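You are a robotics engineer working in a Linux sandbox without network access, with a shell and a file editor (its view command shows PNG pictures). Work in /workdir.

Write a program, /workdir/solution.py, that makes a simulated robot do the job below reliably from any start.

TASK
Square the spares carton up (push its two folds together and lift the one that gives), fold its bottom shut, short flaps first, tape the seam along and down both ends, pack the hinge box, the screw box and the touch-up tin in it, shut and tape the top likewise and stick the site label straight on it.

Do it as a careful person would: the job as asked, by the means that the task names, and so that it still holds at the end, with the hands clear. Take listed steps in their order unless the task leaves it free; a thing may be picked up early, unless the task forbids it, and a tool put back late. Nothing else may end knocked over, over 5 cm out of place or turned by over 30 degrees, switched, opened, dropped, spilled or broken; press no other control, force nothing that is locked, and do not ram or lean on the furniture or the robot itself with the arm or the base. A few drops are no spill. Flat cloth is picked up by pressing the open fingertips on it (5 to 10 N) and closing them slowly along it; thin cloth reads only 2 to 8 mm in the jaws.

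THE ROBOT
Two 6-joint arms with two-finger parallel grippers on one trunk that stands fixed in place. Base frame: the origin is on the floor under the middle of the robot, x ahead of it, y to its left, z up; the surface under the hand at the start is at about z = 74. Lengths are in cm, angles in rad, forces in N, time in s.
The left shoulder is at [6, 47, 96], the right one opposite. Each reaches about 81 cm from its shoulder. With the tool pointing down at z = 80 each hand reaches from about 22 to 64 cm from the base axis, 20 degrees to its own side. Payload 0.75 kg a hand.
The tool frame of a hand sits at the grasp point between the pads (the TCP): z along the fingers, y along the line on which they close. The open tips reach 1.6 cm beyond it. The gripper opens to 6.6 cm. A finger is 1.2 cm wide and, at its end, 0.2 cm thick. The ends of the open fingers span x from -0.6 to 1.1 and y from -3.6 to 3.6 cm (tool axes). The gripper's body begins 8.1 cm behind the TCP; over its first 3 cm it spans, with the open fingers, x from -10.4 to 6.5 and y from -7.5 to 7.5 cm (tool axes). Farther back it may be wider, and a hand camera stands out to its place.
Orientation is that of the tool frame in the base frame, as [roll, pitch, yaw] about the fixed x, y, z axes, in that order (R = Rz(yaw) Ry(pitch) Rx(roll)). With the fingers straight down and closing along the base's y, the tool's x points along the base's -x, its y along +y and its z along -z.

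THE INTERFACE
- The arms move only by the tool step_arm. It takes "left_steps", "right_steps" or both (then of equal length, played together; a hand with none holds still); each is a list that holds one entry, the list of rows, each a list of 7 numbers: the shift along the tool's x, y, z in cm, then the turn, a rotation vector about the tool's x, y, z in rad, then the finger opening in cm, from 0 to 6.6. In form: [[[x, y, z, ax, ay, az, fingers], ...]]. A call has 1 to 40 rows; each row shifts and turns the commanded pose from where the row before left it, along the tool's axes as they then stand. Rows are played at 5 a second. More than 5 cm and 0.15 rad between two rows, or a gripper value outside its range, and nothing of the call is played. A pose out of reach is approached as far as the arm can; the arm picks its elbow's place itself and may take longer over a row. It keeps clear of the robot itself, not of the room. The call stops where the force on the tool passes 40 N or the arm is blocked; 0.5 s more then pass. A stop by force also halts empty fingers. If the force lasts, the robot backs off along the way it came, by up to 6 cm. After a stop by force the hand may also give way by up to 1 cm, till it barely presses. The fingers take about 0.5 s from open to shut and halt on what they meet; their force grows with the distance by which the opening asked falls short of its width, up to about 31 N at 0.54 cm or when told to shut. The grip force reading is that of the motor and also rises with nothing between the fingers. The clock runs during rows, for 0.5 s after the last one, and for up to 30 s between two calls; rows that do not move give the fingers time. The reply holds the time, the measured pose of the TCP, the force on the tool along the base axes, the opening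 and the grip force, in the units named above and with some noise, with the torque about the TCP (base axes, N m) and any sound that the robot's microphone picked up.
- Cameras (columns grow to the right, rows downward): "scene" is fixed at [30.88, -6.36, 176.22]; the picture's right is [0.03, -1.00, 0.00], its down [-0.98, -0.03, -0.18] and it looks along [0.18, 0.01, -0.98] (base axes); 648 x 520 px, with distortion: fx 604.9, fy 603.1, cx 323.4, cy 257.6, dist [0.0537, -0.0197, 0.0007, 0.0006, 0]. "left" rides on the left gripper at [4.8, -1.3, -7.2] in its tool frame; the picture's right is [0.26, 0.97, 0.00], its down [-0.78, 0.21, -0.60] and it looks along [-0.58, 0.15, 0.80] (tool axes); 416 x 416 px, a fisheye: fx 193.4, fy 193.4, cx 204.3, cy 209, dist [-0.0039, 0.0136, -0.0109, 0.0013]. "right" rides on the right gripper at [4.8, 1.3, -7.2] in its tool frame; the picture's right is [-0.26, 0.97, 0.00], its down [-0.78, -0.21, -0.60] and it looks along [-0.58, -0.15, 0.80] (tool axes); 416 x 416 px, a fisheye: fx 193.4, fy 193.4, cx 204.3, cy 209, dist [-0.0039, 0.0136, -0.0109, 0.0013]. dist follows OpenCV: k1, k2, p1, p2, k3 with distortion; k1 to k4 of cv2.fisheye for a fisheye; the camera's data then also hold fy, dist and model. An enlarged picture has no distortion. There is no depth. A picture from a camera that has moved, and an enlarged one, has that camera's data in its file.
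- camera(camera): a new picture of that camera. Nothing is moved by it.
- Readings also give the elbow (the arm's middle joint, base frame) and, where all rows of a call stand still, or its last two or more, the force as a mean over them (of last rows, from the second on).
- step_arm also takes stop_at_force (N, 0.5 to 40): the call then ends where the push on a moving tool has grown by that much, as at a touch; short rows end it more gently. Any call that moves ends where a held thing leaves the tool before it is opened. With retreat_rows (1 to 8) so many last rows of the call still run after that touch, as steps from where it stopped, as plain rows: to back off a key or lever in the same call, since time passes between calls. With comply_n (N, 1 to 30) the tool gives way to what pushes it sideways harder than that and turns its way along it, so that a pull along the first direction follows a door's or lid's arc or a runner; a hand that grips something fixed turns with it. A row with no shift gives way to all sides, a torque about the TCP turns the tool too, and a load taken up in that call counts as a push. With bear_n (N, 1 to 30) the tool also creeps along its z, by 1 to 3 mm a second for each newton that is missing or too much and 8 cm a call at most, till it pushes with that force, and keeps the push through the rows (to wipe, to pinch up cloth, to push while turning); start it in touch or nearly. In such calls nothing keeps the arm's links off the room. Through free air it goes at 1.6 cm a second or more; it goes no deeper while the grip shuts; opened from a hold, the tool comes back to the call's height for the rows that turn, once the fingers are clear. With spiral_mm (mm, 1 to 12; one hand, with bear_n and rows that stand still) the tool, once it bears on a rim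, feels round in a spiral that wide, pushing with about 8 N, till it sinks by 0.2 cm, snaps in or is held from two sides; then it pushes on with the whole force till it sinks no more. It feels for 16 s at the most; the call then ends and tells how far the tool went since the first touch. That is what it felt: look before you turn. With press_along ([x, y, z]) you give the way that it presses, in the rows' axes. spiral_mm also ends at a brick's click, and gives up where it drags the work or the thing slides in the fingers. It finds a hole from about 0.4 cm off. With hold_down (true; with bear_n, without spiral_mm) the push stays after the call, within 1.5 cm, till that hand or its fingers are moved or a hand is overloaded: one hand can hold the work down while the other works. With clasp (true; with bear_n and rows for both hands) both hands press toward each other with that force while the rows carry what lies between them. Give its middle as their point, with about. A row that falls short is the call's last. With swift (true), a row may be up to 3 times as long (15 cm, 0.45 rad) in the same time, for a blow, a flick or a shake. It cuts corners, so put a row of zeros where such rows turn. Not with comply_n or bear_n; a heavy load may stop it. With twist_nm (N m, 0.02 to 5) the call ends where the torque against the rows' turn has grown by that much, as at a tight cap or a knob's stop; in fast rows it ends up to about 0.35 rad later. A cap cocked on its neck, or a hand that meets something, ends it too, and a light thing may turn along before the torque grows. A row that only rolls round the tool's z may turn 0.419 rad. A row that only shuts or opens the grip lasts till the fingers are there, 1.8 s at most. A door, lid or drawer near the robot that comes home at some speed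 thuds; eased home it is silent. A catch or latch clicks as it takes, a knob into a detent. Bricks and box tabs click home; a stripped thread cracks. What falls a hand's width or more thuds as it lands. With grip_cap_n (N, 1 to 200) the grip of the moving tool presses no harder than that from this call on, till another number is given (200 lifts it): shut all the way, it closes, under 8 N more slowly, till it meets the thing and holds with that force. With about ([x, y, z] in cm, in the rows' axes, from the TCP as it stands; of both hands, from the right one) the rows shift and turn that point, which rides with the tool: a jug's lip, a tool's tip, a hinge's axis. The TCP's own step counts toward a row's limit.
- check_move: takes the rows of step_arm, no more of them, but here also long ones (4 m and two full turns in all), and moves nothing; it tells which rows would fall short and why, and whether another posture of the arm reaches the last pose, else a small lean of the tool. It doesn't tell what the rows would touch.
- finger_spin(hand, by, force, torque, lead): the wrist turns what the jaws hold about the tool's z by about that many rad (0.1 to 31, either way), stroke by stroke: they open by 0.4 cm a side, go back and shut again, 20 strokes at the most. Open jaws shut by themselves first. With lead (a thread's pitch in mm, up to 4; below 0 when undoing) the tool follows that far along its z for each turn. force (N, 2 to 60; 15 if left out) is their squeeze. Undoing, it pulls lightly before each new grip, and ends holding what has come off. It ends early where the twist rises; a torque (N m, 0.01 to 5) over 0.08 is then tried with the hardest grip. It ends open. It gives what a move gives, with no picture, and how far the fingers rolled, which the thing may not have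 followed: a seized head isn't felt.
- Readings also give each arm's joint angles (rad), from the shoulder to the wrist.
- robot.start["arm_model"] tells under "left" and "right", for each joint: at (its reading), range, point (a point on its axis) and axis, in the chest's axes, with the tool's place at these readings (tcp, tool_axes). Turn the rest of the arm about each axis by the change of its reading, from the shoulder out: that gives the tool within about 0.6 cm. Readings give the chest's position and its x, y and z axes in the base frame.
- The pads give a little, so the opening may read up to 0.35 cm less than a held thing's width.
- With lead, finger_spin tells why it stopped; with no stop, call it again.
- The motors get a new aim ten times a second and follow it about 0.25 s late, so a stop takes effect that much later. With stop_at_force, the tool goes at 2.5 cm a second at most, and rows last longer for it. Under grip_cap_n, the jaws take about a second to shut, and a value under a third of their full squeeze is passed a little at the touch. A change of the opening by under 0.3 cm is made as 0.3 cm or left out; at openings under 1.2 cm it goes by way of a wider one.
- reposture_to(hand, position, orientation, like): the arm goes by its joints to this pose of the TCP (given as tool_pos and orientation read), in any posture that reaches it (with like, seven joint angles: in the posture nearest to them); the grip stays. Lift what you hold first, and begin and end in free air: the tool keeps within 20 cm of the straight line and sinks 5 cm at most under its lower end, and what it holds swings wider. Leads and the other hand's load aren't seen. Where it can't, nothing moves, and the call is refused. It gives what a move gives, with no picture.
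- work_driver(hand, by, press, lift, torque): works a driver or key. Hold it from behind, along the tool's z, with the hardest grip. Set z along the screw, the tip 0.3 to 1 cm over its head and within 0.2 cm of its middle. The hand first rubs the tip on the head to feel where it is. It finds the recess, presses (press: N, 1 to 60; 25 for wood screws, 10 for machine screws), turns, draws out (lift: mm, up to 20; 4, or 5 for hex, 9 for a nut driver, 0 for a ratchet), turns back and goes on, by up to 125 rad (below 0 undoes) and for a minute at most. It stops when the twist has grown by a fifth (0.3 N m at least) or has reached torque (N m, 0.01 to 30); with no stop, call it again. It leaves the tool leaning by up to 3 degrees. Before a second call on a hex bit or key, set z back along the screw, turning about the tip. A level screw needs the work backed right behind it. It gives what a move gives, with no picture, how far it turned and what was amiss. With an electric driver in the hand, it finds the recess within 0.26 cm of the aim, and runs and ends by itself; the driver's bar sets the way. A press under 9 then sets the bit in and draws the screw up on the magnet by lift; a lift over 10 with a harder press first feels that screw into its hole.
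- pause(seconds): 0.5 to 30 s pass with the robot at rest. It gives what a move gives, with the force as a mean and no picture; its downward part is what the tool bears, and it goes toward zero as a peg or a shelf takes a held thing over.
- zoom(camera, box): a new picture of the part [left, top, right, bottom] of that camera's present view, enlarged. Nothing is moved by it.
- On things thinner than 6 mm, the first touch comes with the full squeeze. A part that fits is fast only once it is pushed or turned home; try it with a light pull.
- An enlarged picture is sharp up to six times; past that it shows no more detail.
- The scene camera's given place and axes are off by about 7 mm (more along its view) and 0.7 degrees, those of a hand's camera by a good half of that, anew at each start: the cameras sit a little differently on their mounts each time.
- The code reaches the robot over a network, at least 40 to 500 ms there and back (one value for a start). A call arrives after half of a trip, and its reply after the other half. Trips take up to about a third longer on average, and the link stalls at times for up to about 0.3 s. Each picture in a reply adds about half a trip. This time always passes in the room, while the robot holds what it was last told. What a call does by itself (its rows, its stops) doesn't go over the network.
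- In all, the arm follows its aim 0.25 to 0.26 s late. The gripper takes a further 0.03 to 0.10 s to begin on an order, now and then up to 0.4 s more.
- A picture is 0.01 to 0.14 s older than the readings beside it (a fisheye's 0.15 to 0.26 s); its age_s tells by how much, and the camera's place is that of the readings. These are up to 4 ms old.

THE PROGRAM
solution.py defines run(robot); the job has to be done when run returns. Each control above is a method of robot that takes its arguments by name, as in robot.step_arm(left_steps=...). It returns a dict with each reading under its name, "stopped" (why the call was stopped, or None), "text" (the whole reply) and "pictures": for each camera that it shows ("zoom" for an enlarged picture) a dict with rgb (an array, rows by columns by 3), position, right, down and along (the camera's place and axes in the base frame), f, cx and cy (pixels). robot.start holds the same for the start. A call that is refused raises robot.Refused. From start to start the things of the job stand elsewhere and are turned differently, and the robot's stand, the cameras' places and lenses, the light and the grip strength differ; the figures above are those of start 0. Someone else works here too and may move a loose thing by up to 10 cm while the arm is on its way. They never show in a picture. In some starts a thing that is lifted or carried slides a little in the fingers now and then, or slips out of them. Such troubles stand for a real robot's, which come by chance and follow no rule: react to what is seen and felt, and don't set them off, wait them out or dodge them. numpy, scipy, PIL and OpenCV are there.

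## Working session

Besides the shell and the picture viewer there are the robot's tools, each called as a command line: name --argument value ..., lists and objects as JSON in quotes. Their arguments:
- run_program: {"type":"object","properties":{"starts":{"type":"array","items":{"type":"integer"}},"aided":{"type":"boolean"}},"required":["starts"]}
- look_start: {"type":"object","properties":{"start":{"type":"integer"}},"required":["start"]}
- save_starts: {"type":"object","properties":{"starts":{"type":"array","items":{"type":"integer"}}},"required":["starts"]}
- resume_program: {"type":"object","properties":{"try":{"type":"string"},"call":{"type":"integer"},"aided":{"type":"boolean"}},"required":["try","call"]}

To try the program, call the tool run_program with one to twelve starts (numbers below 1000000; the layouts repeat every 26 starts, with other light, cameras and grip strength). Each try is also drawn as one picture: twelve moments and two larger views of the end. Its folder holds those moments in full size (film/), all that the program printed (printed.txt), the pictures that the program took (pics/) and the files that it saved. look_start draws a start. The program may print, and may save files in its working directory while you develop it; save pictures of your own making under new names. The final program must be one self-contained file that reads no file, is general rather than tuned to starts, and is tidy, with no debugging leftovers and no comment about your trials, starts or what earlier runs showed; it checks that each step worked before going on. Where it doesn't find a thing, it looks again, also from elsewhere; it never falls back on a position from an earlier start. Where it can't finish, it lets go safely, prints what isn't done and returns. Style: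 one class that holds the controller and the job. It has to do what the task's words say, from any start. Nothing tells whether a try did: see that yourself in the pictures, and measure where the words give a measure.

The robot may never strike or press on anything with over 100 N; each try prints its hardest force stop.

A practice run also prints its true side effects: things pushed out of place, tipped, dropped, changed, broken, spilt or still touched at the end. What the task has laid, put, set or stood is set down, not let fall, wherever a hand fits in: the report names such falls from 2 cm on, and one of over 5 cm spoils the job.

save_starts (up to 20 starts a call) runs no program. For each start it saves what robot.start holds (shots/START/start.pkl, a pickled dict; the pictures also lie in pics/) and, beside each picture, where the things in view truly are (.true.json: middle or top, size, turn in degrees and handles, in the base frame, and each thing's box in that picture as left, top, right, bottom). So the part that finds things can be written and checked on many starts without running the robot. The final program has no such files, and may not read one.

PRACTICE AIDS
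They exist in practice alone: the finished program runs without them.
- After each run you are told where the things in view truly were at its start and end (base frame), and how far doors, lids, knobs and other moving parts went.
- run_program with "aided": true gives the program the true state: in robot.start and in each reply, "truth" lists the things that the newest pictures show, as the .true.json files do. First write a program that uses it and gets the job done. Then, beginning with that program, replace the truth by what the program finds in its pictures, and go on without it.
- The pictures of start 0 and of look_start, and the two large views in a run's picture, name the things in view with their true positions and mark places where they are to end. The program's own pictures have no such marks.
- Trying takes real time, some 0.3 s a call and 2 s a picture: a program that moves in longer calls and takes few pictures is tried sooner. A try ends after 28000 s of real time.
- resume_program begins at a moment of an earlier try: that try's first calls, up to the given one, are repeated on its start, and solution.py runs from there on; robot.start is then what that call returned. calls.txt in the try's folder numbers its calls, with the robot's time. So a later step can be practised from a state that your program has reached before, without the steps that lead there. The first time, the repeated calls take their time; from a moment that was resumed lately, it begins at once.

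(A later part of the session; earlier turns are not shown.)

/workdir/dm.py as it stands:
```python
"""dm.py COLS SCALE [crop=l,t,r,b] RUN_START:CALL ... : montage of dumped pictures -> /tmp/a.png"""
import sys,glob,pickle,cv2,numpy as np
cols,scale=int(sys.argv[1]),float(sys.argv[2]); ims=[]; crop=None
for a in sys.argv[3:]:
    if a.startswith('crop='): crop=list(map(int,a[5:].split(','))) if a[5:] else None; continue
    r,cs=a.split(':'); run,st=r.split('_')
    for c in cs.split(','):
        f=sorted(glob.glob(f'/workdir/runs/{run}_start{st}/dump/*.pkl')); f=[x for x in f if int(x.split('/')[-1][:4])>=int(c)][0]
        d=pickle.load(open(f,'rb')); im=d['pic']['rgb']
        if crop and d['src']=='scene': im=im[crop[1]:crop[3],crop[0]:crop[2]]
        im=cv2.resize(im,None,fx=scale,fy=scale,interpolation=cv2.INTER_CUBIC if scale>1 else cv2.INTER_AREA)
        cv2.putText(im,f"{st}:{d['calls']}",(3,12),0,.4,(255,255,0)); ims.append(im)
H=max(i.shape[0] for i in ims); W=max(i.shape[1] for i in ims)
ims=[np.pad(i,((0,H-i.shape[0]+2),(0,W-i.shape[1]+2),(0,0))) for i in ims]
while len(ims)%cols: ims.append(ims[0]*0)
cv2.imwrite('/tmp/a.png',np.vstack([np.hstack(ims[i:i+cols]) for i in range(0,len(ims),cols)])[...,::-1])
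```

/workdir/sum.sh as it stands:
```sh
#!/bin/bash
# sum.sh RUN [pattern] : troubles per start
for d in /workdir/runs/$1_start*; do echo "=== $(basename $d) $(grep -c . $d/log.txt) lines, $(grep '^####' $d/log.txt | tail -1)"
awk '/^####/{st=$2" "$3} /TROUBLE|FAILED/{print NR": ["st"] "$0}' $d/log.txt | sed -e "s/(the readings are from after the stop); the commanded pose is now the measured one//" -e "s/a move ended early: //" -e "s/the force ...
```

run_program --starts '[53,55,63,69,70,49,42,34,38,45,35,48]' --aided true

```text
start 53: the simulator could not run this start; take another

start 55: the simulator could not run this start; take another

start 63: the program ran to its end; ended at 816 s after 305 calls; force stops 0; side effects: site carton back bottom is still touched; site carton front bottom is still touched; site tape gun is still touched; picture: runs/092_start63/film.png
truly, at the start (base frame, cm): hinge box middle [43.4, 10.5, 75.8], turned 118.0 degrees; spares carton inside top [39.7, -15.2, 82.8], turned -102.0 degrees; screw box middle [31.7, 4.6, 75.9], turned 148.0 degrees; touch-up tin middle [32.2, 16.3, 76.0], turned 82.0 degrees; site label middle [62.6, 4.6, 81.5], turned -55.0 degrees; spares carton left bottom flap middle [36.0, -10.9, 74.9], turned to 0.0 degrees (shut 90.0, open 0.0); spares carton front bottom flap middle [34.8, -14.2, 74.2], turned to 0.0 degrees (shut 90.0, open 0.0); spares carton back bottom flap middle [31.3, -30.8, 75.2], turned to 0.0 degrees (shut 90.0, open 0.0); spares carton left wall middle [44.7, -12.7, 74.9], turned to 2.0 degrees (shut 90.0, open 0.0); spares carton right bottom flap middle [30.9, -34.3, 74.5], turned to -0.0 degrees (shut 90.0, open 0.0); spares carton back wall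 middle [40.5, -32.8, 75.2], turned to 178.0 degrees (shut 90.0, open 0.0); spares carton right wall middle [39.7, -36.2, 74.5], turned to 2.0 degrees (shut 90.0, open 0.0); spares carton left top flap middle [53.5, -14.6, 74.9], turned to 0.0 degrees (shut 90.0, open 0.0); spares carton front top flap middle [53.2, -18.1, 74.2], turned to 0.0 degrees (shut 90.0, open 0.0); spares carton back top flap middle [49.7, -34.7, 75.2], turned to 0.0 degrees (shut 90.0, open 0.0); label feeder middle [64.7, 6.1, 77.7], turned -55.0 degrees
truly, at the end (base frame, cm): spares carton middle [32.5, -8.8, 87.5], turned -25.0 degrees; hinge box middle [55.5, 25.7, 75.8], turned 0.0 degrees; spares carton inside top [36.2, -1.0, 92.0], turned -25.0 degrees; screw box middle [33.6, 25.5, 75.9], turned -90.0 degrees; touch-up tin middle [43.5, 33.4, 76.0], turned 82.0 degrees; spares carton left bottom flap middle [29.2, 2.3, 92.2], turned to 90.0 degrees (shut 90.0, open 0.0); spares carton back bottom flap middle [38.3, 2.9, 92.6], turned to 90.3 degrees (shut 90.0, open 0.0); spares carton left wall middle [25.3, 4.2, 87.5], turned to 89.3 degrees (shut 90.0, open 0.0); spares carton front bottom flap middle [34.3, -4.9, 92.6], turned to 90.3 degrees (shut 90.0, open 0.0); red tape gun middle [58.1, -6.4, 97.4], turned 132.0 degrees; spares carton back wall middle [40.1, 6.8, 87.6], turned to 90.7 degrees (shut 90.0, open 0.0); spares carton right bottom flap middle [43.4, -4.4, 92.2], turned to 90.0 degrees (shut 90.0, open 0.0); spares carton left top flap middle [25.4, 4.2, 78.5], turned to 1.1 degrees (shut 90.0, open 0.0); spares carton right wall middle [47.3, -6.2, 87.5], turned to 89.3 degrees (shut 90.0, open 0.0); spares carton front top flap middle [32.9, -8.0, 78.2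], turned to 11.7 degrees (shut 90.0, open 0.0); spares carton right top flap middle [47.3, -6.2, 78.5], turned to 0.4 degrees (shut 90.0, open 0.0)
truly, parts that move: spares carton left bottom flap turns from 90 (shut) to 0 (open) degrees: 0 at the start, -17.2 to 137.9 on the way, 90 at the end; spares carton front bottom flap turns from 90 (shut) to 0 (open) degrees: 0 at the start, -2.8 to 90.4 on the way, 90.3 at the end; spares carton back bottom flap turns from 90 (shut) to 0 (open) degrees: 0 at the start, -0.6 to 90.4 on the way, 90.3 at the end; spares carton left wall turns from 90 (shut) to 0 (open) degrees: 2 at the start, 2 to 135 on the way, 89.3 at the end; spares carton right bottom flap turns from 90 (shut) to 0 (open) degrees: -0 at the start, -19.6 to 137.4 on the way, 90 at the end; spares carton back wall turns from 90 (shut) to 0 (open) degrees: 178 at the start, 45 to 178 on the way, 90.7 at the end; spares carton right wall turns from 90 (shut) to 0 (open) degrees: 2 at the start, 2 to 92.7 on the way, 89.3 at the end; spares carton left top flap turns from 90 (shut) to 0 (open) degrees: 0 at the start, 0 to 1.9 on the way, 1.1 at the end

start 69: the program ran to its end; ended at 1417 s after 592 calls; force stops 0; side effects: none; picture: runs/092_start69/film.png
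truly, at the start (base frame, cm): spares carton middle [44.4, -12.4, 74.2], turned -94.0 degrees; hinge box middle [43.3, 11.3, 75.8], turned 74.0 degrees; spares carton inside top [40.0, -12.2, 82.8], turned -94.0 degrees; screw box middle [32.2, 7.8, 75.9], turned -57.0 degrees; touch-up tin middle [45.8, 25.7, 76.0], turned -175.0 degrees; site label middle [60.0, 12.0, 81.5], turned -99.0 degrees; spares carton left bottom flap middle [35.7, -8.4, 74.9], turned to 0.0 degrees (shut 90.0, open 0.0); spares carton front bottom flap middle [35.1, -11.9, 74.2], turned to 0.0 degrees (shut 90.0, open 0.0); spares carton left wall middle [44.6, -8.9, 74.9], turned to 2.0 degrees (shut 90.0, open 0.0); spares carton back bottom flap middle [34.0, -28.8, 75.2], turned to 0.0 degrees (shut 90.0, open 0.0); label feeder middle [62.5, 11.6, 77.7], turned -99.0 degrees; spares carton back wall middle [43.4, -29.4, 75.2], turned to 178.0 degrees (shut 90.0, open 0.0); spares carton left top flap middle [53.6, -9.5, 74.9], turned to 0.0 degrees (shut 90.0, open 0.0); spares carton front top flap middle [53.8, -13.0, 74.2], turned to 0.0 degrees (shut 90.0, open 0.0); spares carton back top flap middle [52.8, -30.0, 75.2], turned to 0.0 degrees (shut 90.0, open 0.0)
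truly, at the end (base frame, cm): spares carton middle [28.5, -11.0, 79.2], turned 155.0 degrees; site label middle [33.7, 1.5, 84.5], turned -110.0 degrees; red tape gun middle [42.3, -57.7, 76.9], turned 5.0 degrees; spares carton front top flap middle [30.3, -7.1, 84.3], turned to 90.1 degrees (shut 90.0, open 0.0); spares carton left top flap middle [39.0, -6.4, 83.9], turned to 89.9 degrees (shut 90.0, open 0.0)
truly, parts that move: spares carton left bottom flap turns from 90 (shut) to 0 (open) degrees: 0 at the start, -18.5 to 135.5 on the way, 89.7 at the end; spares carton front bottom flap turns from 90 (shut) to 0 (open) degrees: 0 at the start, -2.4 to 90.3 on the way, 90 at the end; spares carton left wall turns from 90 (shut) to 0 (open) degrees: 2 at the start, 2 to 135 on the way, 88 at the end; spares carton back bottom flap turns from 90 (shut) to 0 (open) degrees: 0 at the start, -0.7 to 90.3 on the way, 90 at the end; spares carton back wall turns from 90 (shut) to 0 (open) degrees: 178 at the start, 45 to 178 on the way, 92 at the end; spares carton left top flap turns from 90 (shut) to 0 (open) degrees: 0 at the start, 0 to 129.8 on the way, 89.9 at the end; spares carton front top flap turns from 90 (shut) to 0 (open) degrees: 0 at the start, -4.7 to 90.3 on the way, 90.1 at the end; spares carton back top flap turns from 90 (shut) to 0 (open) degrees: 0 at the start, -1.2 to 90.3 on the way, 90.2 at the end
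The carton is packed, taped and labelled.

start 70: the simulator could not run this start; take another

start 49: the simulator could not run this start; take another

start 42: the program ran to its end; ended at 367 s after 149 calls; force stops 0; side effects: site tape gun is still touched; picture: runs/092_start42/film.png
truly, at the start (base frame, cm): spares carton middle [33.0, -15.0, 74.2], turned -53.0 degrees; hinge box middle [41.6, 27.8, 75.8], turned 26.0 degrees; spares carton inside top [29.5, -17.7, 82.8], turned -53.0 degrees; screw box middle [29.2, 3.8, 75.9], turned 88.0 degrees; touch-up tin middle [32.7, 12.1, 76.0], turned -63.0 degrees; site label middle [56.3, 9.8, 81.5], turned -58.0 degrees; spares carton left wall middle [30.9, -12.2, 74.9], turned to 2.0 degrees (shut 90.0, open 0.0); spares carton back wall middle [43.3, -28.6, 75.2], turned to 178.0 degrees (shut 90.0, open 0.0); spares carton front bottom flap middle [25.6, -20.7, 74.2], turned to 0.0 degrees (shut 90.0, open 0.0); spares carton left bottom flap middle [23.8, -17.6, 74.9], turned to 0.0 degrees (shut 90.0, open 0.0); spares carton back bottom flap middle [35.8, -34.2, 75.2], turned to 0.0 degrees (shut 90.0, open 0.0); spares carton front top flap middle [40.5, -9.4, 74.2], turned to 0.0 degrees (shut 90.0, open 0.0); spares carton left top flap middle [38.1, -6.8, 74.9], turned to 0.0 degrees (shut 90.0, open 0.0); spares carton back top flap middle [50.8, -22.9, 75.2], turned to 0.0 degrees (shut 90.0, open 0.0); label feeder middle [58.5, 11.2, 77.7], turned -58.0 degrees; red tape gun middle [40.3, -57.1, 76.9], turned 16.0 degrees
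truly, at the end (base frame, cm): hinge box middle [41.6, 27.8, 75.8], turned 26.0 degrees; spares carton inside top [37.9, -12.2, 82.8], turned -85.0 degrees; screw box middle [29.5, 36.4, 75.9], turned -90.0 degrees; touch-up tin middle [27.5, 26.6, 76.0], turned -64.0 degrees; site label middle [56.3, 9.8, 81.5], turned -58.0 degrees; spares carton left wall middle [42.0, -8.3, 74.9], turned to 2.0 degrees (shut 90.0, open 0.0); spares carton right wall middle [44.2, -32.2, 74.5], turned to 2.0 degrees (shut 90.0, open 0.0); spares carton left bottom flap middle [33.1, -9.1, 74.8], turned to 0.3 degrees (shut 90.0, open 0.0); spares carton right bottom flap middle [35.3, -33.0, 74.5], turned to 0.1 degrees (shut 90.0, open 0.0); red tape gun middle [40.3, -57.1, 76.9], turned 16.0 degrees; spares carton back wall middle [43.9, -28.7, 75.2], turned to 178.0 degrees (shut 90.0, open 0.0); spares carton right top flap middle [53.2, -31.4, 74.5], turned to 0.0 degrees (shut 90.0, open 0.0); spares carton left top flap middle [51.0, -7.5, 74.9], turned to 0.0 degrees (shut 90.0, open 0.0); spares carton front bottom flap middle [33.0, -12.7, 74.2], turned to 0.0 degrees (shut 90.0, open 0.0); spares carton back bottom flap middle [34.6, -29.6, 75.2], turned to 0.0 degrees (shut 90.0, open 0.0); spares carton back top flap middle [53.3, -27.8, 75.2], turned to 0.0 degrees (shut 90.0, open 0.0)
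truly, parts that move: spares carton left wall turns from 90 (shut) to 0 (open) degrees: 2 at the start, 2 to 2 on the way, 2 at the end; spares carton back wall turns from 90 (shut) to 0 (open) degrees: 178 at the start, 178 to 178 on the way, 178 at the end; spares carton front bottom flap turns from 90 (shut) to 0 (open) degrees: 0 at the start, 0 to 0 on the way, 0 at the end; spares carton left bottom flap turns from 90 (shut) to 0 (open) degrees: 0 at the start, 0 to 0.4 on the way, 0.3 at the end; spares carton back bottom flap turns from 90 (shut) to 0 (open) degrees: 0 at the start, 0 to 0 on the way, 0 at the end; spares carton front top flap turns from 90 (shut) to 0 (open) degrees: 0 at the start, 0 to 0 on the way, 0 at the end; spares carton left top flap turns from 90 (shut) to 0 (open) degrees: 0 at the start, 0 to 0 on the way, 0 at the end; spares carton back top flap turns from 90 (shut) to 0 (open) degrees: 0 at the start, 0 to 0 on the way, 0 at the end

start 34: the program did not end by itself; ended at 111 s after 50 calls; force stops 0; side effects: none; picture: runs/092_start34/film.png
truly, at the start (base frame, cm): spares carton middle [44.9, -9.4, 74.2], turned -71.0 degrees; hinge box middle [46.7, 29.8, 75.8], turned -106.0 degrees; spares carton inside top [40.7, -10.9, 82.8], turned -71.0 degrees; screw box middle [32.3, 16.5, 75.9], turned 173.0 degrees; touch-up tin middle [29.8, 31.0, 76.0], turned -164.0 degrees; site label middle [53.5, 14.7, 81.5], turned -91.0 degrees; spares carton left bottom flap middle [35.2, -9.1, 74.9], turned to 0.0 degrees (shut 90.0, open 0.0); spares carton front bottom flap middle [36.0, -12.5, 74.2], turned to 0.0 degrees (shut 90.0, open 0.0); label feeder middle [56.1, 14.6, 77.7], turned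 -91.0 degrees; spares carton left wall middle [43.7, -6.1, 74.9], turned to 2.0 degrees (shut 90.0, open 0.0); spares carton left top flap middle [52.2, -3.1, 74.9], turned to 0.0 degrees (shut 90.0, open 0.0); spares carton back bottom flap middle [41.7, -28.5, 75.2], turned to 0.0 degrees (shut 90.0, open 0.0); spares carton front top flap middle [53.7, -6.2, 74.2], turned to 0.0 degrees (shut 90.0, open 0.0); spares carton back wall middle [50.5, -25.4, 75.2], turned to 178.0 degrees (shut 90.0, open 0.0); spares carton back top flap middle [59.4, -22.3, 75.2], turned to 0.0 degrees (shut 90.0, open 0.0)
truly, at the end (base frame, cm): spares carton middle [44.9, -9.4, 74.2], turned -71.0 degrees; hinge box middle [46.7, 29.8, 75.8], turned -106.0 degrees; spares carton inside top [40.7, -10.9, 82.8], turned -71.0 degrees; screw box middle [32.3, 16.5, 75.9], turned 173.0 degrees; touch-up tin middle [29.8, 31.0, 76.0], turned -164.0 degrees; site label middle [53.5, 14.7, 81.5], turned -91.0 degrees; red tape gun middle [45.7, -49.0, 76.9], turned 1.0 degrees; spares carton back bottom flap middle [41.7, -28.5, 75.2], turned to 0.0 degrees (shut 90.0, open 0.0); spares carton back wall middle [50.5, -25.4, 75.2], turned to 178.0 degrees (shut 90.0, open 0.0)
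truly, parts that move: spares carton left bottom flap turns from 90 (shut) to 0 (open) degrees: 0 at the start, 0 to 0 on the way, 0 at the end; spares carton front bottom flap turns from 90 (shut) to 0 (open) degrees: 0 at the start, 0 to 0 on the way, 0 at the end; spares carton left wall turns from 90 (shut) to 0 (open) degrees: 2 at the start, 2 to 2 on the way, 2 at the end; spares carton left top flap turns from 90 (shut) to 0 (open) degrees: 0 at the start, 0 to 0 on the way, 0 at the end; spares carton back bottom flap turns from 90 (shut) to 0 (open) degrees: 0 at the start, 0 to 0 on the way, 0 at the end; spares carton front top flap turns from 90 (shut) to 0 (open) degrees: 0 at the start, 0 to 0 on the way, 0 at the end; spares carton back wall turns from 90 (shut) to 0 (open) degrees: 178 at the start, 178 to 178 on the way, 178 at the end; spares carton back top flap turns from 90 (shut) to 0 (open) degrees: 0 at the start, 0 to 0 on the way, 0 at the end

start 38: the program ran to its end; ended at 273 s after 88 calls; force stops 0; side effects: none; picture: runs/092_start38/film.png
truly, at the start (base frame, cm): spares carton middle [54.9, -19.5, 74.2], turned -91.0 degrees; hinge box middle [45.2, 0.5, 75.8], turned -90.0 degrees; spares carton inside top [50.4, -19.5, 82.8], turned -91.0 degrees; screw box middle [47.3, 12.0, 75.9], turned -82.0 degrees; touch-up tin middle [57.3, 18.2, 76.0], turned -37.0 degrees; site label middle [63.1, 5.3, 81.5], turned -111.0 degrees; spares carton left bottom flap middle [45.9, -15.9, 74.9], turned to 0.0 degrees (shut 90.0, open 0.0); spares carton front bottom flap middle [45.5, -19.4, 74.2], turned to 0.0 degrees (shut 90.0, open 0.0); spares carton left wall middle [54.9, -16.0, 74.9], turned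 to 2.0 degrees (shut 90.0, open 0.0); spares carton back bottom flap middle [45.2, -36.4, 75.2], turned to 0.0 degrees (shut 90.0, open 0.0); label feeder middle [65.6, 4.4, 77.7], turned -111.0 degrees; spares carton back wall middle [54.6, -36.5, 75.2], turned to 178.0 degrees (shut 90.0, open 0.0); spares carton left top flap middle [63.9, -16.2, 74.9], turned to 0.0 degrees (shut 90.0, open 0.0); spares carton front top flap middle [64.3, -19.7, 74.2], turned to 0.0 degrees (shut 90.0, open 0.0)
truly, at the end (base frame, cm): hinge box middle [45.1, 31.2, 75.8], turned 1.0 degrees; spares carton inside top [55.9, -20.2, 82.9], turned -139.0 degrees; screw box middle [59.0, 29.3, 75.9], turned -90.0 degrees; touch-up tin middle [57.3, 18.2, 76.0], turned -37.0 degrees; site label middle [63.1, 5.3, 81.5], turned -111.0 degrees; spares carton back wall middle [46.1, -34.8, 75.2], turned to 178.0 degrees (shut 90.0, open 0.0); spares carton back bottom flap middle [39.9, -27.7, 75.2], turned to 0.0 degrees (shut 90.0, open 0.0); spares carton back top flap middle [52.3, -41.8, 75.2], turned to 0.0 degrees (shut 90.0, open 0.0)
truly, parts that move: spares carton left bottom flap turns from 90 (shut) to 0 (open) degrees: 0 at the start, 0 to 0 on the way, 0 at the end; spares carton front bottom flap turns from 90 (shut) to 0 (open) degrees: 0 at the start, 0 to 0 on the way, -0 at the end; spares carton left wall turns from 90 (shut) to 0 (open) degrees: 2 at the start, 2 to 2 on the way, 2 at the end; spares carton back bottom flap turns from 90 (shut) to 0 (open) degrees: 0 at the start, 0 to 0 on the way, 0 at the end; spares carton back wall turns from 90 (shut) to 0 (open) degrees: 178 at the start, 178 to 178 on the way, 178 at the end; spares carton left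 top flap turns from 90 (shut) to 0 (open) degrees: 0 at the start, 0 to 0 on the way, 0 at the end; spares carton front top flap turns from 90 (shut) to 0 (open) degrees: 0 at the start, 0 to 0 on the way, -0 at the end; spares carton right bottom flap turns from 90 (shut) to 0 (open) degrees: -0 at the start, -0 to -0 on the way, -0 at the end

start 45: the program ran to its end; ended at 411 s after 174 calls; force stops 1, the hardest at 49 N; side effects: none; picture: runs/092_start45/film.png
truly, at the start (base frame, cm): hinge box middle [38.9, 14.6, 75.8], turned -115.0 degrees; spares carton inside top [33.0, -17.3, 82.8], turned -106.0 degrees; screw box middle [39.3, 0.7, 75.9], turned -79.0 degrees; touch-up tin middle [28.7, 2.1, 76.0], turned 103.0 degrees; site label middle [51.7, 8.0, 81.5], turned -82.0 degrees; spares carton left wall middle [38.3, -15.1, 74.9], turned to 2.0 degrees (shut 90.0, open 0.0); spares carton left bottom flap middle [29.6, -12.7, 74.9], turned to 0.0 degrees (shut 90.0, open 0.0); spares carton front bottom flap middle [28.3, -15.9, 74.2], turned to 0.0 degrees (shut 90.0, open 0.0); spares carton left top flap middle [47.0, -17.5, 74.9], turned to 0.0 degrees (shut 90.0, open 0.0); spares carton front top flap middle [46.4, -21.0, 74.2], turned to 0.0 degrees (shut 90.0, open 0.0); spares carton back wall middle [32.7, -34.8, 75.2], turned to 178.0 degrees (shut 90.0, open 0.0); spares carton back bottom flap middle [23.7, -32.3, 75.2], turned to 0.0 degrees (shut 90.0, open 0.0); spares carton back top flap middle [41.8, -37.4, 75.2], turned to 0.0 degrees (shut 90.0, open 0.0); label feeder middle [54.3, 8.4, 77.7], turned -82.0 degrees
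truly, at the end (base frame, cm): hinge box middle [38.4, 35.3, 75.8], turned -180.0 degrees; screw box middle [50.0, 25.4, 75.9], turned -90.0 degrees; touch-up tin middle [28.2, 25.4, 76.0], turned 103.0 degrees; site label middle [51.7, 8.0, 81.5], turned -82.0 degrees; spares carton back wall middle [41.6, -14.2, 91.5], turned to 87.4 degrees (shut 90.0, open 0.0); spares carton back bottom flap middle [32.2, -13.9, 91.5], turned to 0.1 degrees (shut 90.0, open 0.0); spares carton back top flap middle [51.0, -14.5, 91.6], turned to -1.3 degrees (shut 90.0, open 0.0); spares carton right wall middle [41.3, -26.8, 82.9], turned to 92.6 degrees (shut 90.0, open 0.0); spares carton right bottom flap middle [32.3, -26.5, 82.8], turned to 0.0 degrees (shut 90.0, open 0.0); spares carton left wall middle [42.0, -2.4, 82.9], turned to 92.6 degrees (shut 90.0, open 0.0); spares carton right top flap middle [50.2, -27.1, 82.8], turned to 0.0 degrees (shut 90.0, open 0.0); spares carton left bottom flap middle [33.0, -2.2, 82.9], turned to 0.0 degrees (shut 90.0, open 0.0); spares carton left top flap middle [50.9, -3.1, 82.9], turned to 5.7 degrees (shut 90.0, open 0.0); spares carton front bottom flap middle [32.2, -14.7, 74.3], turned to 1.1 degrees (shut 90.0, open 0.0); label feeder middle [54.3, 8.4, 77.7], turned -82.0 degrees
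truly, parts that move: spares carton left wall turns from 90 (shut) to 0 (open) degrees: 2 at the start, 2 to 135 on the way, 92.6 at the end; spares carton left bottom flap turns from 90 (shut) to 0 (open) degrees: 0 at the start, 0 to 0 on the way, 0 at the end; spares carton front bottom flap turns from 90 (shut) to 0 (open) degrees: 0 at the start, 0 to 1.2 on the way, 1.1 at the end; spares carton left top flap turns from 90 (shut) to 0 (open) degrees: 0 at the start, 0 to 16.7 on the way, 5.7 at the end; spares carton front top flap turns from 90 (shut) to 0 (open) degrees: 0 at the start, 0 to 0 on the way, -0 at the end; spares carton back wall turns from 90 (shut) to 0 (open) degrees: 178 at the start, 45 to 178 on the way, 87.4 at the end; spares carton back bottom flap turns from 90 (shut) to 0 (open) degrees: 0 at the start, 0 to 0.1 on the way, 0.1 at the end; spares carton back top flap turns from 90 (shut) to 0 (open) degrees: 0 at the start, -11.1 to 0.1 on the way, -1.3 at the end

start 35: the program did not end by itself; ended at 111 s after 50 calls; force stops 0; side effects: none; picture: runs/092_start35/film.png
truly, at the start (base frame, cm): spares carton middle [43.4, -3.6, 74.2], turned -106.0 degrees; hinge box middle [36.6, 25.3, 75.8], turned -12.0 degrees; spares carton inside top [39.2, -2.4, 82.8], turned -106.0 degrees; screw box middle [42.5, 33.8, 75.9], turned 91.0 degrees; touch-up tin middle [32.5, 34.3, 76.0], turned -15.0 degrees; site label middle [50.5, 23.0, 81.5], turned -90.0 degrees; spares carton left bottom flap middle [35.8, 2.3, 74.9], turned to 0.0 degrees (shut 90.0, open 0.0); spares carton front bottom flap middle [34.4, -1.0, 74.2], turned to 0.0 degrees (shut 90.0, open 0.0); spares carton back bottom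 flap middle [29.8, -17.3, 75.2], turned to 0.0 degrees (shut 90.0, open 0.0); spares carton left wall middle [44.4, -0.2, 74.9], turned to 2.0 degrees (shut 90.0, open 0.0); label feeder middle [53.1, 23.0, 77.7], turned -90.0 degrees; spares carton back wall middle [38.8, -19.9, 75.2], turned to 178.0 degrees (shut 90.0, open 0.0); spares carton left top flap middle [53.1, -2.7, 74.9], turned to 0.0 degrees (shut 90.0, open 0.0); spares carton front top flap middle [52.5, -6.1, 74.2], turned to 0.0 degrees (shut 90.0, open 0.0); spares carton back top flap middle [47.8, -22.5, 75.2], turned to 0.0 degrees (shut 90.0, open 0.0)
truly, at the end (base frame, cm): spares carton middle [43.4, -3.6, 74.2], turned -106.0 degrees; hinge box middle [36.6, 25.3, 75.8], turned -12.0 degrees; spares carton inside top [39.2, -2.4, 82.8], turned -106.0 degrees; screw box middle [42.5, 33.8, 75.9], turned 91.0 degrees; touch-up tin middle [32.5, 34.3, 76.0], turned -15.0 degrees; site label middle [50.5, 23.0, 81.5], turned -90.0 degrees; red tape gun middle [40.9, -43.3, 76.9], turned 5.0 degrees; spares carton right bottom flap middle [29.2, -20.8, 74.5], turned to -0.0 degrees (shut 90.0, open 0.0); spares carton back wall middle [38.8, -19.9, 75.2], turned to 178.0 degrees (shut 90.0, open 0.0); spares carton back bottom flap middle [29.8, -17.3, 75.2], turned to 0.0 degrees (shut 90.0, open 0.0); spares carton back top flap middle [47.8, -22.5, 75.2], turned to 0.0 degrees (shut 90.0, open 0.0); label feeder middle [53.1, 23.0, 77.7], turned -90.0 degrees
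truly, parts that move: spares carton left bottom flap turns from 90 (shut) to 0 (open) degrees: 0 at the start, 0 to 0 on the way, 0 at the end; spares carton front bottom flap turns from 90 (shut) to 0 (open) degrees: 0 at the start, 0 to 0 on the way, 0 at the end; spares carton back bottom flap turns from 90 (shut) to 0 (open) degrees: 0 at the start, 0 to 0 on the way, 0 at the end; spares carton left wall turns from 90 (shut) to 0 (open) degrees: 2 at the start, 2 to 2 on the way, 2 at the end; spares carton back wall turns from 90 (shut) to 0 (open) degrees: 178 at the start, 178 to 178 on the way, 178 at the end; spares carton left top flap turns from 90 (shut) to 0 (open) degrees: 0 at the start, 0 to 0 on the way, 0 at the end; spares carton front top flap turns from 90 (shut) to 0 (open) degrees: 0 at the start, 0 to 0 on the way, 0 at the end; spares carton back top flap turns from 90 (shut) to 0 (open) degrees: 0 at the start, 0 to 0 on the way, 0 at the end

start 48: the program did not end by itself; ended at 112 s after 50 calls; force stops 0; side effects: none; picture: runs/092_start48/film.png
truly, at the start (base frame, cm): spares carton middle [40.8, -4.0, 74.2], turned -86.0 degrees; hinge box middle [43.0, 20.3, 75.8], turned 78.0 degrees; spares carton inside top [36.3, -4.3, 82.8], turned -86.0 degrees; screw box middle [31.1, 21.6, 75.9], turned -116.0 degrees; touch-up tin middle [36.2, 37.7, 76.0], turned 120.0 degrees; site label middle [53.7, 27.2, 81.5], turned -103.0 degrees; label feeder middle [56.3, 26.6, 77.7], turned -103.0 degrees; spares carton left bottom flap middle [31.6, -1.1, 74.9], turned to 0.0 degrees (shut 90.0, open 0.0); spares carton front bottom flap middle [31.4, -4.7, 74.2], turned to 0.0 degrees (shut 90.0,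 open 0.0); spares carton left wall middle [40.6, -0.5, 74.9], turned to 2.0 degrees (shut 90.0, open 0.0); spares carton back bottom flap middle [32.6, -21.6, 75.2], turned to 0.0 degrees (shut 90.0, open 0.0); spares carton left top flap middle [49.5, 0.1, 74.9], turned to 0.0 degrees (shut 90.0, open 0.0); spares carton back wall middle [41.9, -21.0, 75.2], turned to 178.0 degrees (shut 90.0, open 0.0); spares carton front top flap middle [50.2, -3.4, 74.2], turned to 0.0 degrees (shut 90.0, open 0.0); spares carton back top flap middle [51.3, -20.4, 75.2], turned to 0.0 degrees (shut 90.0, open 0.0)
truly, at the end (base frame, cm): spares carton middle [40.8, -4.0, 74.2], turned -86.0 degrees; hinge box middle [43.0, 20.3, 75.8], turned 78.0 degrees; spares carton inside top [36.3, -4.3, 82.8], turned -86.0 degrees; screw box middle [31.1, 21.6, 75.9], turned -116.0 degrees; touch-up tin middle [36.2, 37.7, 76.0], turned 120.0 degrees; site label middle [53.7, 27.2, 81.5], turned -103.0 degrees; red tape gun middle [43.9, -43.1, 76.9], turned 3.0 degrees; spares carton back bottom flap middle [32.6, -21.6, 75.2], turned to 0.0 degrees (shut 90.0, open 0.0); spares carton back wall middle [41.9, -21.0, 75.2], turned to 178.0 degrees (shut 90.0, open 0.0); label feeder middle [56.3, 26.6, 77.7], turned -103.0 degrees
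truly, parts that move: spares carton left bottom flap turns from 90 (shut) to 0 (open) degrees: 0 at the start, 0 to 0 on the way, 0 at the end; spares carton front bottom flap turns from 90 (shut) to 0 (open) degrees: 0 at the start, 0 to 0 on the way, 0 at the end; spares carton left wall turns from 90 (shut) to 0 (open) degrees: 2 at the start, 2 to 2 on the way, 2 at the end; spares carton back bottom flap turns from 90 (shut) to 0 (open) degrees: 0 at the start, 0 to 0 on the way, 0 at the end; spares carton left top flap turns from 90 (shut) to 0 (open) degrees: 0 at the start, 0 to 0 on the way, 0 at the end; spares carton back wall turns from 90 (shut) to 0 (open) degrees: 178 at the start, 178 to 178 on the way, 178 at the end; spares carton front top flap turns from 90 (shut) to 0 (open) degrees: 0 at the start, 0 to 0 on the way, 0 at the end; spares carton back top flap turns from 90 (shut) to 0 (open) degrees: 0 at the start, 0 to 0 on the way, 0 at the end
```

```bash
cd /workdir; ls runs | tail -14 | tr '\n' ' '; N=5 ./sum.sh 092; for s in 34 35 48; do tail -3 runs/092_start$s/printed.txt; tail -4 runs/092_start$s/log.txt | cut -c1-150; done; ls runs/092_start53 runs/091* | head; df -h /workdir | tail -1; free -m
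```

```text
090_start70 091_start53 092_start34 092_start35 092_start38 092_start42 092_start45 092_start48 092_start49 092_start53 092_start55 092_start63 092_start69 092_start70 === 092_start34 28 lines, #### 0 survey t=0 cpu=0
=== 092_start35 30 lines, #### 0 survey t=0 cpu=0
=== 092_start38 78 lines, #### 3 square_up t=236 cpu=73
78: [3 square_up] FAILED TypeErrorfunctools.partial<function shifting at 0x7f55da691a80>, array[ 58.42, -24.07, -49.27], array[ 44.68, -15.15,   2.29] argument after * must be an iterable, n
=== 092_start42 133 lines, #### 3 square_up t=256 cpu=79
45: [2 make_room]  the screw box is not in the jaws [make_room, 1637, pick, 1668, check_width, 1677]
101: [3 square_up]  the right hand did not come down to the table [square_up, 1726]
116: [3 square_up]  the right hand did not come down to the table [square_up, 1726]
131: [3 square_up]  the right hand did not come down to the table [square_up, 1726]
133: [3 square_up] FAILED repeatedly
=== 092_start45 163 lines, #### 3 square_up t=248 cpu=77
42: [2 make_room]   find screw box FAILED share [0.34 0.34] [39.9  0.6 10.2] true [39.3  0.7 11. ]
128: [3 square_up]  stopped in row 15 right hand:  49 N  [square_up, 1737]
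136: [3 square_up]   find flat FAILED share [0.15 0.05] [ 42.6 -13.4   2.3] true [ 41.6 -15.   -2. ]
138: [3 square_up]   find flat FAILED share [0.12 0.09] [ 42.6 -13.4   2.3] true [ 41.6 -15.   -2. ]
139: [3 square_up]  the flat carton is not to be seen [locate, 1514]
=== 092_start48 31 lines, #### 0 survey t=0 cpu=0
=== 092_start49 33 lines, #### 0 survey t=0 cpu=0
=== 092_start53 36 lines, #### 1 plan t=129 cpu=30
=== 092_start55 50 lines, #### 2 make_room t=98 cpu=35
=== 092_start63 293 lines, #### 6 shut t=398 cpu=76
211: [6 shut]  the tape does not take [tape, 1849, coax, 1327]
251: [6 shut]  the tape does not take [tape, 1849, coax, 1327]
291: [6 shut]  the tape does not take [tape, 1849, coax, 1327]
293: [6 shut] FAILED repeatedly
=== 092_start69 602 lines, #### 14 stick_label t=1280 cpu=112
390: [12 shut]  out of reach [shut, 1854, fold_longs, 1784]
536: [14 stick_label]  the label is not over the carton [stick_label, 1877, label_error, 2037, label_error, 1897]
551: [14 stick_label]  the label is not over the carton [stick_label, 1877, label_error, 2037, label_error, 1897]
=== 092_start70 30 lines, #### 0 survey t=0 cpu=0
[44] survey:1573 R p[ 37.6 -17.6  94.3] e[-0.  -0.1  0.1] F[ 2.  6. -2.] w6.6
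[46] survey:1576 R p[ 48.4 -51.8  99.7] e[ 0.4  0.2 -0.3] F[-7.  1. -3.] w6.6
[48] survey:1578 R p[ 31.2 -41.7 111.1] e[-0.1  0.2  0. ] F[4. 1. 2.] w6.6
  find flat  share [1.] [ 45.6 -10.1  19.4] true [44.9 -9.4 19. ]
[48] survey:1578 R p[ 31.2 -41.6 111. ] e[ 0.   0.3 -0.1] F[3. 0. 3.] w6.61
  find flat  share [1.] [ 41.3  -3.7 -16.1] true [ 43.4  -3.6 -16. ]
  find label  share [0.94] [50.5 23.3  0.5] true [50.5 23.   0. ]
  find gun  share [0.96] [ 41.1 -43.1   5.6] true [ 40.9 -43.3   5. ]
  find flat  share [0.79 0.79] [42.8 -5.5  3.6] true [40.8 -4.   4. ]
  find label  share [0.7] [ 54.1  27.  -13.1] true [ 53.7  27.2 -13. ]
  find gun  share [0.82] [ 44.1 -43.1   2.8] true [ 43.9 -43.1   3. ]
  find hinge box  share [0.96] [43.4 20.1 78.7] true [43.  20.3 78. ]
runs/091_start53:
calls.txt
dump
film
film.png
log.txt
pics
printed.txt
solution.py

/dev/vda        252G  3.9G   78G   5% /
               total        used        free      shared  buff/cache   available
Mem:            3984         361        3252          13         597        3623
Swap:              0           0           0
```

```bash
cd /workdir; c() { sed -n $2p runs/092_start$1/log.txt | sed -e 's/  */ /g' -e 's/\[ /[/g' -e 's/\.\([] ]\)/\1/g' | cut -c1-${3:-170}; echo; }; c 38 62,77; c 42 42,46; c 42 74,101
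```

```text
 find screw box share [0.56 0.56] [58.9 28.7 -0.4] true [59 29.3 0 ]
 T bbf=0 bw=178 | spares [54.9, -19.5, 74.2] y-91.0 t0 | inside [50.4, -19.5, 82.8] y-91.0 tNone
== 3 call 73 t 236
#### 3 square_up t=236 cpu=73
 find flat share [1] [54.5 -20 -1.6] true [54.9 -19.5 -1 ]
[76] bring_flat:1714 R p[51.7 -37.4 81.8] e[-0.1 -0.1 -0 ] F[-5 -0 1] w0.0
 find flat share [0.93] [54.5 -20 -1.6] true [54.9 -19.5 -1 ]
[79] bring_flat:1714 R p[51.7 -37.4 76.8] e[-0.1 -0.2 -0.1] F[-0 -0 15] w0.0
[80] bring_flat:1714 R p[41.9 -32.7 76.8] e[-0.1 -0.3 -0 ] F[6 0 0] w0.0
[81] bring_flat:1714 L p[33.2 -5.3 81.5] e[-0.5 -0.3 0 ] F[4 -10 -3] w0.0
[82] bring_flat:1714 L p[33.4 -3.8 74.1] e[-0.3 1.2 -2.3] F[1 -1 2] w0.0
[83] bring_flat:1714 L p[32.8 -4.6 74.3] e[-0.2 1.1 -2.1] F[-4 7 1] w0.0 R p[42.6 -32.5 76.8] e[-0.5 0 -0.1] F[-12 -4 22] w0.0
[84] bring_flat:1714 L p[33.3 -5.8 81.6] e[0.2 -0 0.2] F[1 -1 -3] w0.0 R p[43.2 -32.6 82.2] e[0.1 -0 0.3] F[-0 0 -3] w0.0
[85] bring_flat:1716 L p[31.1 42.6 110.8] e[-0 0.4 -0.6] F[4 -1 2] w0.0
[86] bring_flat:1716 R p[30.8 -42 111 ] e[-0.3 -0.1 -0.2] F[-0 0 -4] w0.0
 find flat share [0.05 1 ] [58.4 -24.1 -49.3] true [58.9 -23.6 -49 ]

 find screw box share [1] [29.5 4.1 178.2] true [29.2 3.8 178 ]
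[53] pick:1667 L p[30 4.3 76.6] e[0.4 0.2 0.2] F[2 -1 3] w6.59
[54] pick:1667 L p[29.6 4.2 76.4] e[0.1 0.1 0 ] F[-1 1 2] w0.0
TROUBLE the screw box is not in the jaws [('make_room', 1637), ('pick', 1668), ('check_width', 1677)]
 T bbf=0 fbf=0 lbf=0 btf=0 ftf=0 ltf=0 bw=178 lw=2 | spares [33.0, -15.0, 74.2] y-53.0 t0 | inside [29.5, -17.7, 82.8] y-53.0 tNone

[85] put:1681 L p[29.9 36.5 84.6] e[-0.1 -0.2 0.2] F[4 -2 -3] w4.74
[86] put:1681 L p[30.1 36.7 78.4] e[0 0 -0] F[1 -0 0] w4.74
[87] put:1681 L p[30 36.7 76.5] e[-0 0.1 -0.1] F[2 -1 1] w4.74
[88] put:1688 L p[30 36.8 76.4] e[-0.1 0.2 -0.1] F[2 -1 2] w5.92
[89] put:1688 L p[30.1 36.7 84.4] e[0.1 0 0 ] F[-1 -0 -4] w5.92
 find screw box share [0.78 0.78] [30 36.7 0.2] true [29.5 36.4 0 ]
 T bbf=0 fbf=0 lbf=0 ltf=0 bw=178 | inside [29.5, -17.7, 82.8] y-53.0 tNone
== 3 call 90 t 256
#### 3 square_up t=256 cpu=79
 find flat share [0.96] [33.3 -14.7 37.1] true [33 -15 37]
[93] bring_flat:1714 R p[41.8 -29.6 81.7] e[0.1 0.2 -0.1] F[1 1 3] w0.0
 find flat share [0.95] [33.4 -14.7 36.9] true [33 -15 37]
[96] bring_flat:1714 R p[41.6 -30 77.1] e[-0.1 -0.2 0.2] F[-4 -2 24] w0.0
[97] bring_flat:1714 R p[50.3 -27.1 77.1] e[-0.5 -0.1 0.2] F[-13 -4 22] w0.0
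[98] bring_flat:1714 L p[27.1 -10.3 80.5] e[-0.5 0.2 -0.9] F[-4 10 1] w0.0
[99] bring_flat:1714 L p[27.9 -10.6 76.3] e[0.2 -0.1 -0.1] F[3 -9 15] w0.0
[100] bring_flat:1714 L p[32 -2.3 76.5] e[0.4 0.3 0.1] F[3 -10 2] w0.0 R p[41.8 -29 77.2] e[-0.2 0.3 0.4] F[7 4 4] w0.0
[101] bring_flat:1714 L p[32.1 -2.6 81.7] e[0.5 0.1 0.3] F[-0 0 -3] w0.0 R p[42.1 -29.4 82.1] e[0 -0.1 0.3] F[0 -0 -4] w0.0
[102] bring_flat:1716 L p[31.3 42.4 110.7] e[0 0.3 -0.4] F[5 -1 3] w0.0
[103] bring_flat:1716 R p[31.1 -42.7 111.4] e[-0.1 -0.4 0.3] F[1 -1 -2] w0.0
 find flat share [1] [42.7 -11.5 5.2] true [33 -15 37]
 tight square_up:1726 r3gun#15=0.0
[106] square_up:1726 L p[40.3 2.2 81.5] e[0.3 0.3 -0.2] F[-5 6 2] w4.0
[107] square_up:1726 R p[44.1 -42.3 81.3] e[0.1 0.4 -0.4] F[2 -0 2] w4.0
 find flat share [1] [42.8 -11.5 5.2] true [33 -15 37]
[111] square_up:1726 L p[40.1 2.1 76.5] e[0.1 0.2 -0.2] F[2 -1 2] w4.0 R p[44.1 -42.7 76.8] e[0.1 -0 0.1] F[0 -0 2] w4.0
[112] square_up:1726 L p[39.9 2.3 75.6] e[-0.1 0.3 -0.1] F[-6 11 21] w3.87 R p[44.4 -42.8 76.3] e[0.3 -0.1 0.6] F[-8 2 27] w4.0
TROUBLE the right hand did not come down to the table [('square_up', 1726)]
```

```bash
cd /workdir; c() { sed -n $2p runs/092_start$1/log.txt | sed -e 's/  */ /g' -e 's/\[ /[/g' -e 's/\.\([] ]\)/\1/g' | cut -c1-${3:-170}; echo; }; c 42 47,56; grep "find gun" runs/092_start42/log.txt;  grep -h "^(" runs/092_start42/log.txt | grep -o "'square': [^)]*"; ls runs/092_start42/dump | sed -n 26,48p | tr '\n' ' '; python3 dm.py 3 0.75 092_42:52,109,113
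```

```text
[56] let_go:1904 L p[29.6 4.2 76.4] e[0.1 0.1 0 ] F[-0 1 2] w0.0 R p[31 -40.8 111.5] e[-0.2 0.1 -0.1] F[0 0 -0] w6.59
[57] let_go:1908 L p[29.6 4.2 76.4] e[0.1 0.1 -0 ] F[-1 3 2] w3.01 R p[31 -40.8 111.5] e[-0.2 0.1 -0.1] F[-1 1 -1] w6.59
[58] let_go:1911 L p[29.6 4 82.9] e[0.1 -0.1 0.5] F[-0 -1 -3] w3.01
[59] let_go:1918 L p[31.4 42.2 111.1] e[0.1 0 -0 ] F[4 -1 2] w3.01
[60] let_go:1911 R p[30.6 -41.3 117.5] e[-0.1 0 -0 ] F[-3 1 -5] w6.59
[61] let_go:1918 R p[31.2 -42.2 111.4] e[-0 0.1 0.3] F[4 0 3] w6.59
 find flat share [0.98] [33.3 -14.8 37.2] true [33 -15 37]
[64] pick:1666 L p[33.1 12.6 84.9] e[0 0.2 -0.5] F[-3 4 0] w6.59
 find tin share [0.75 0.75] [33.2 12.4 0 ] true [32.7 12.1 -63 ]
[66] pick:1667 L p[33.2 12.5 76.6] e[-0 0.1 0.2] F[1 -2 3] w6.59

  find gun  share [0.84] [ 40.6 -57.   16. ] true [ 40.3 -57.1  16. ]
'square': array([ 43.38, -11.92,   3.05]
0055_scene.pkl 0062_right.pkl 0063_scene.pkl 0065_left.pkl 0074_left.pkl 0076_left.pkl 0078_left.pkl 0079_scene.pkl 0081_left.pkl 0090_left.pkl 0091_right.pkl 0092_scene.pkl 0094_right.pkl 0095_scene.pkl 0104_right.pkl 0105_scene.pkl 0108_left.pkl 0109_right.pkl 0110_scene.pkl 0113_scene.pkl 0120_right.pkl 0121_scene.pkl 0122_right.pkl 
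```

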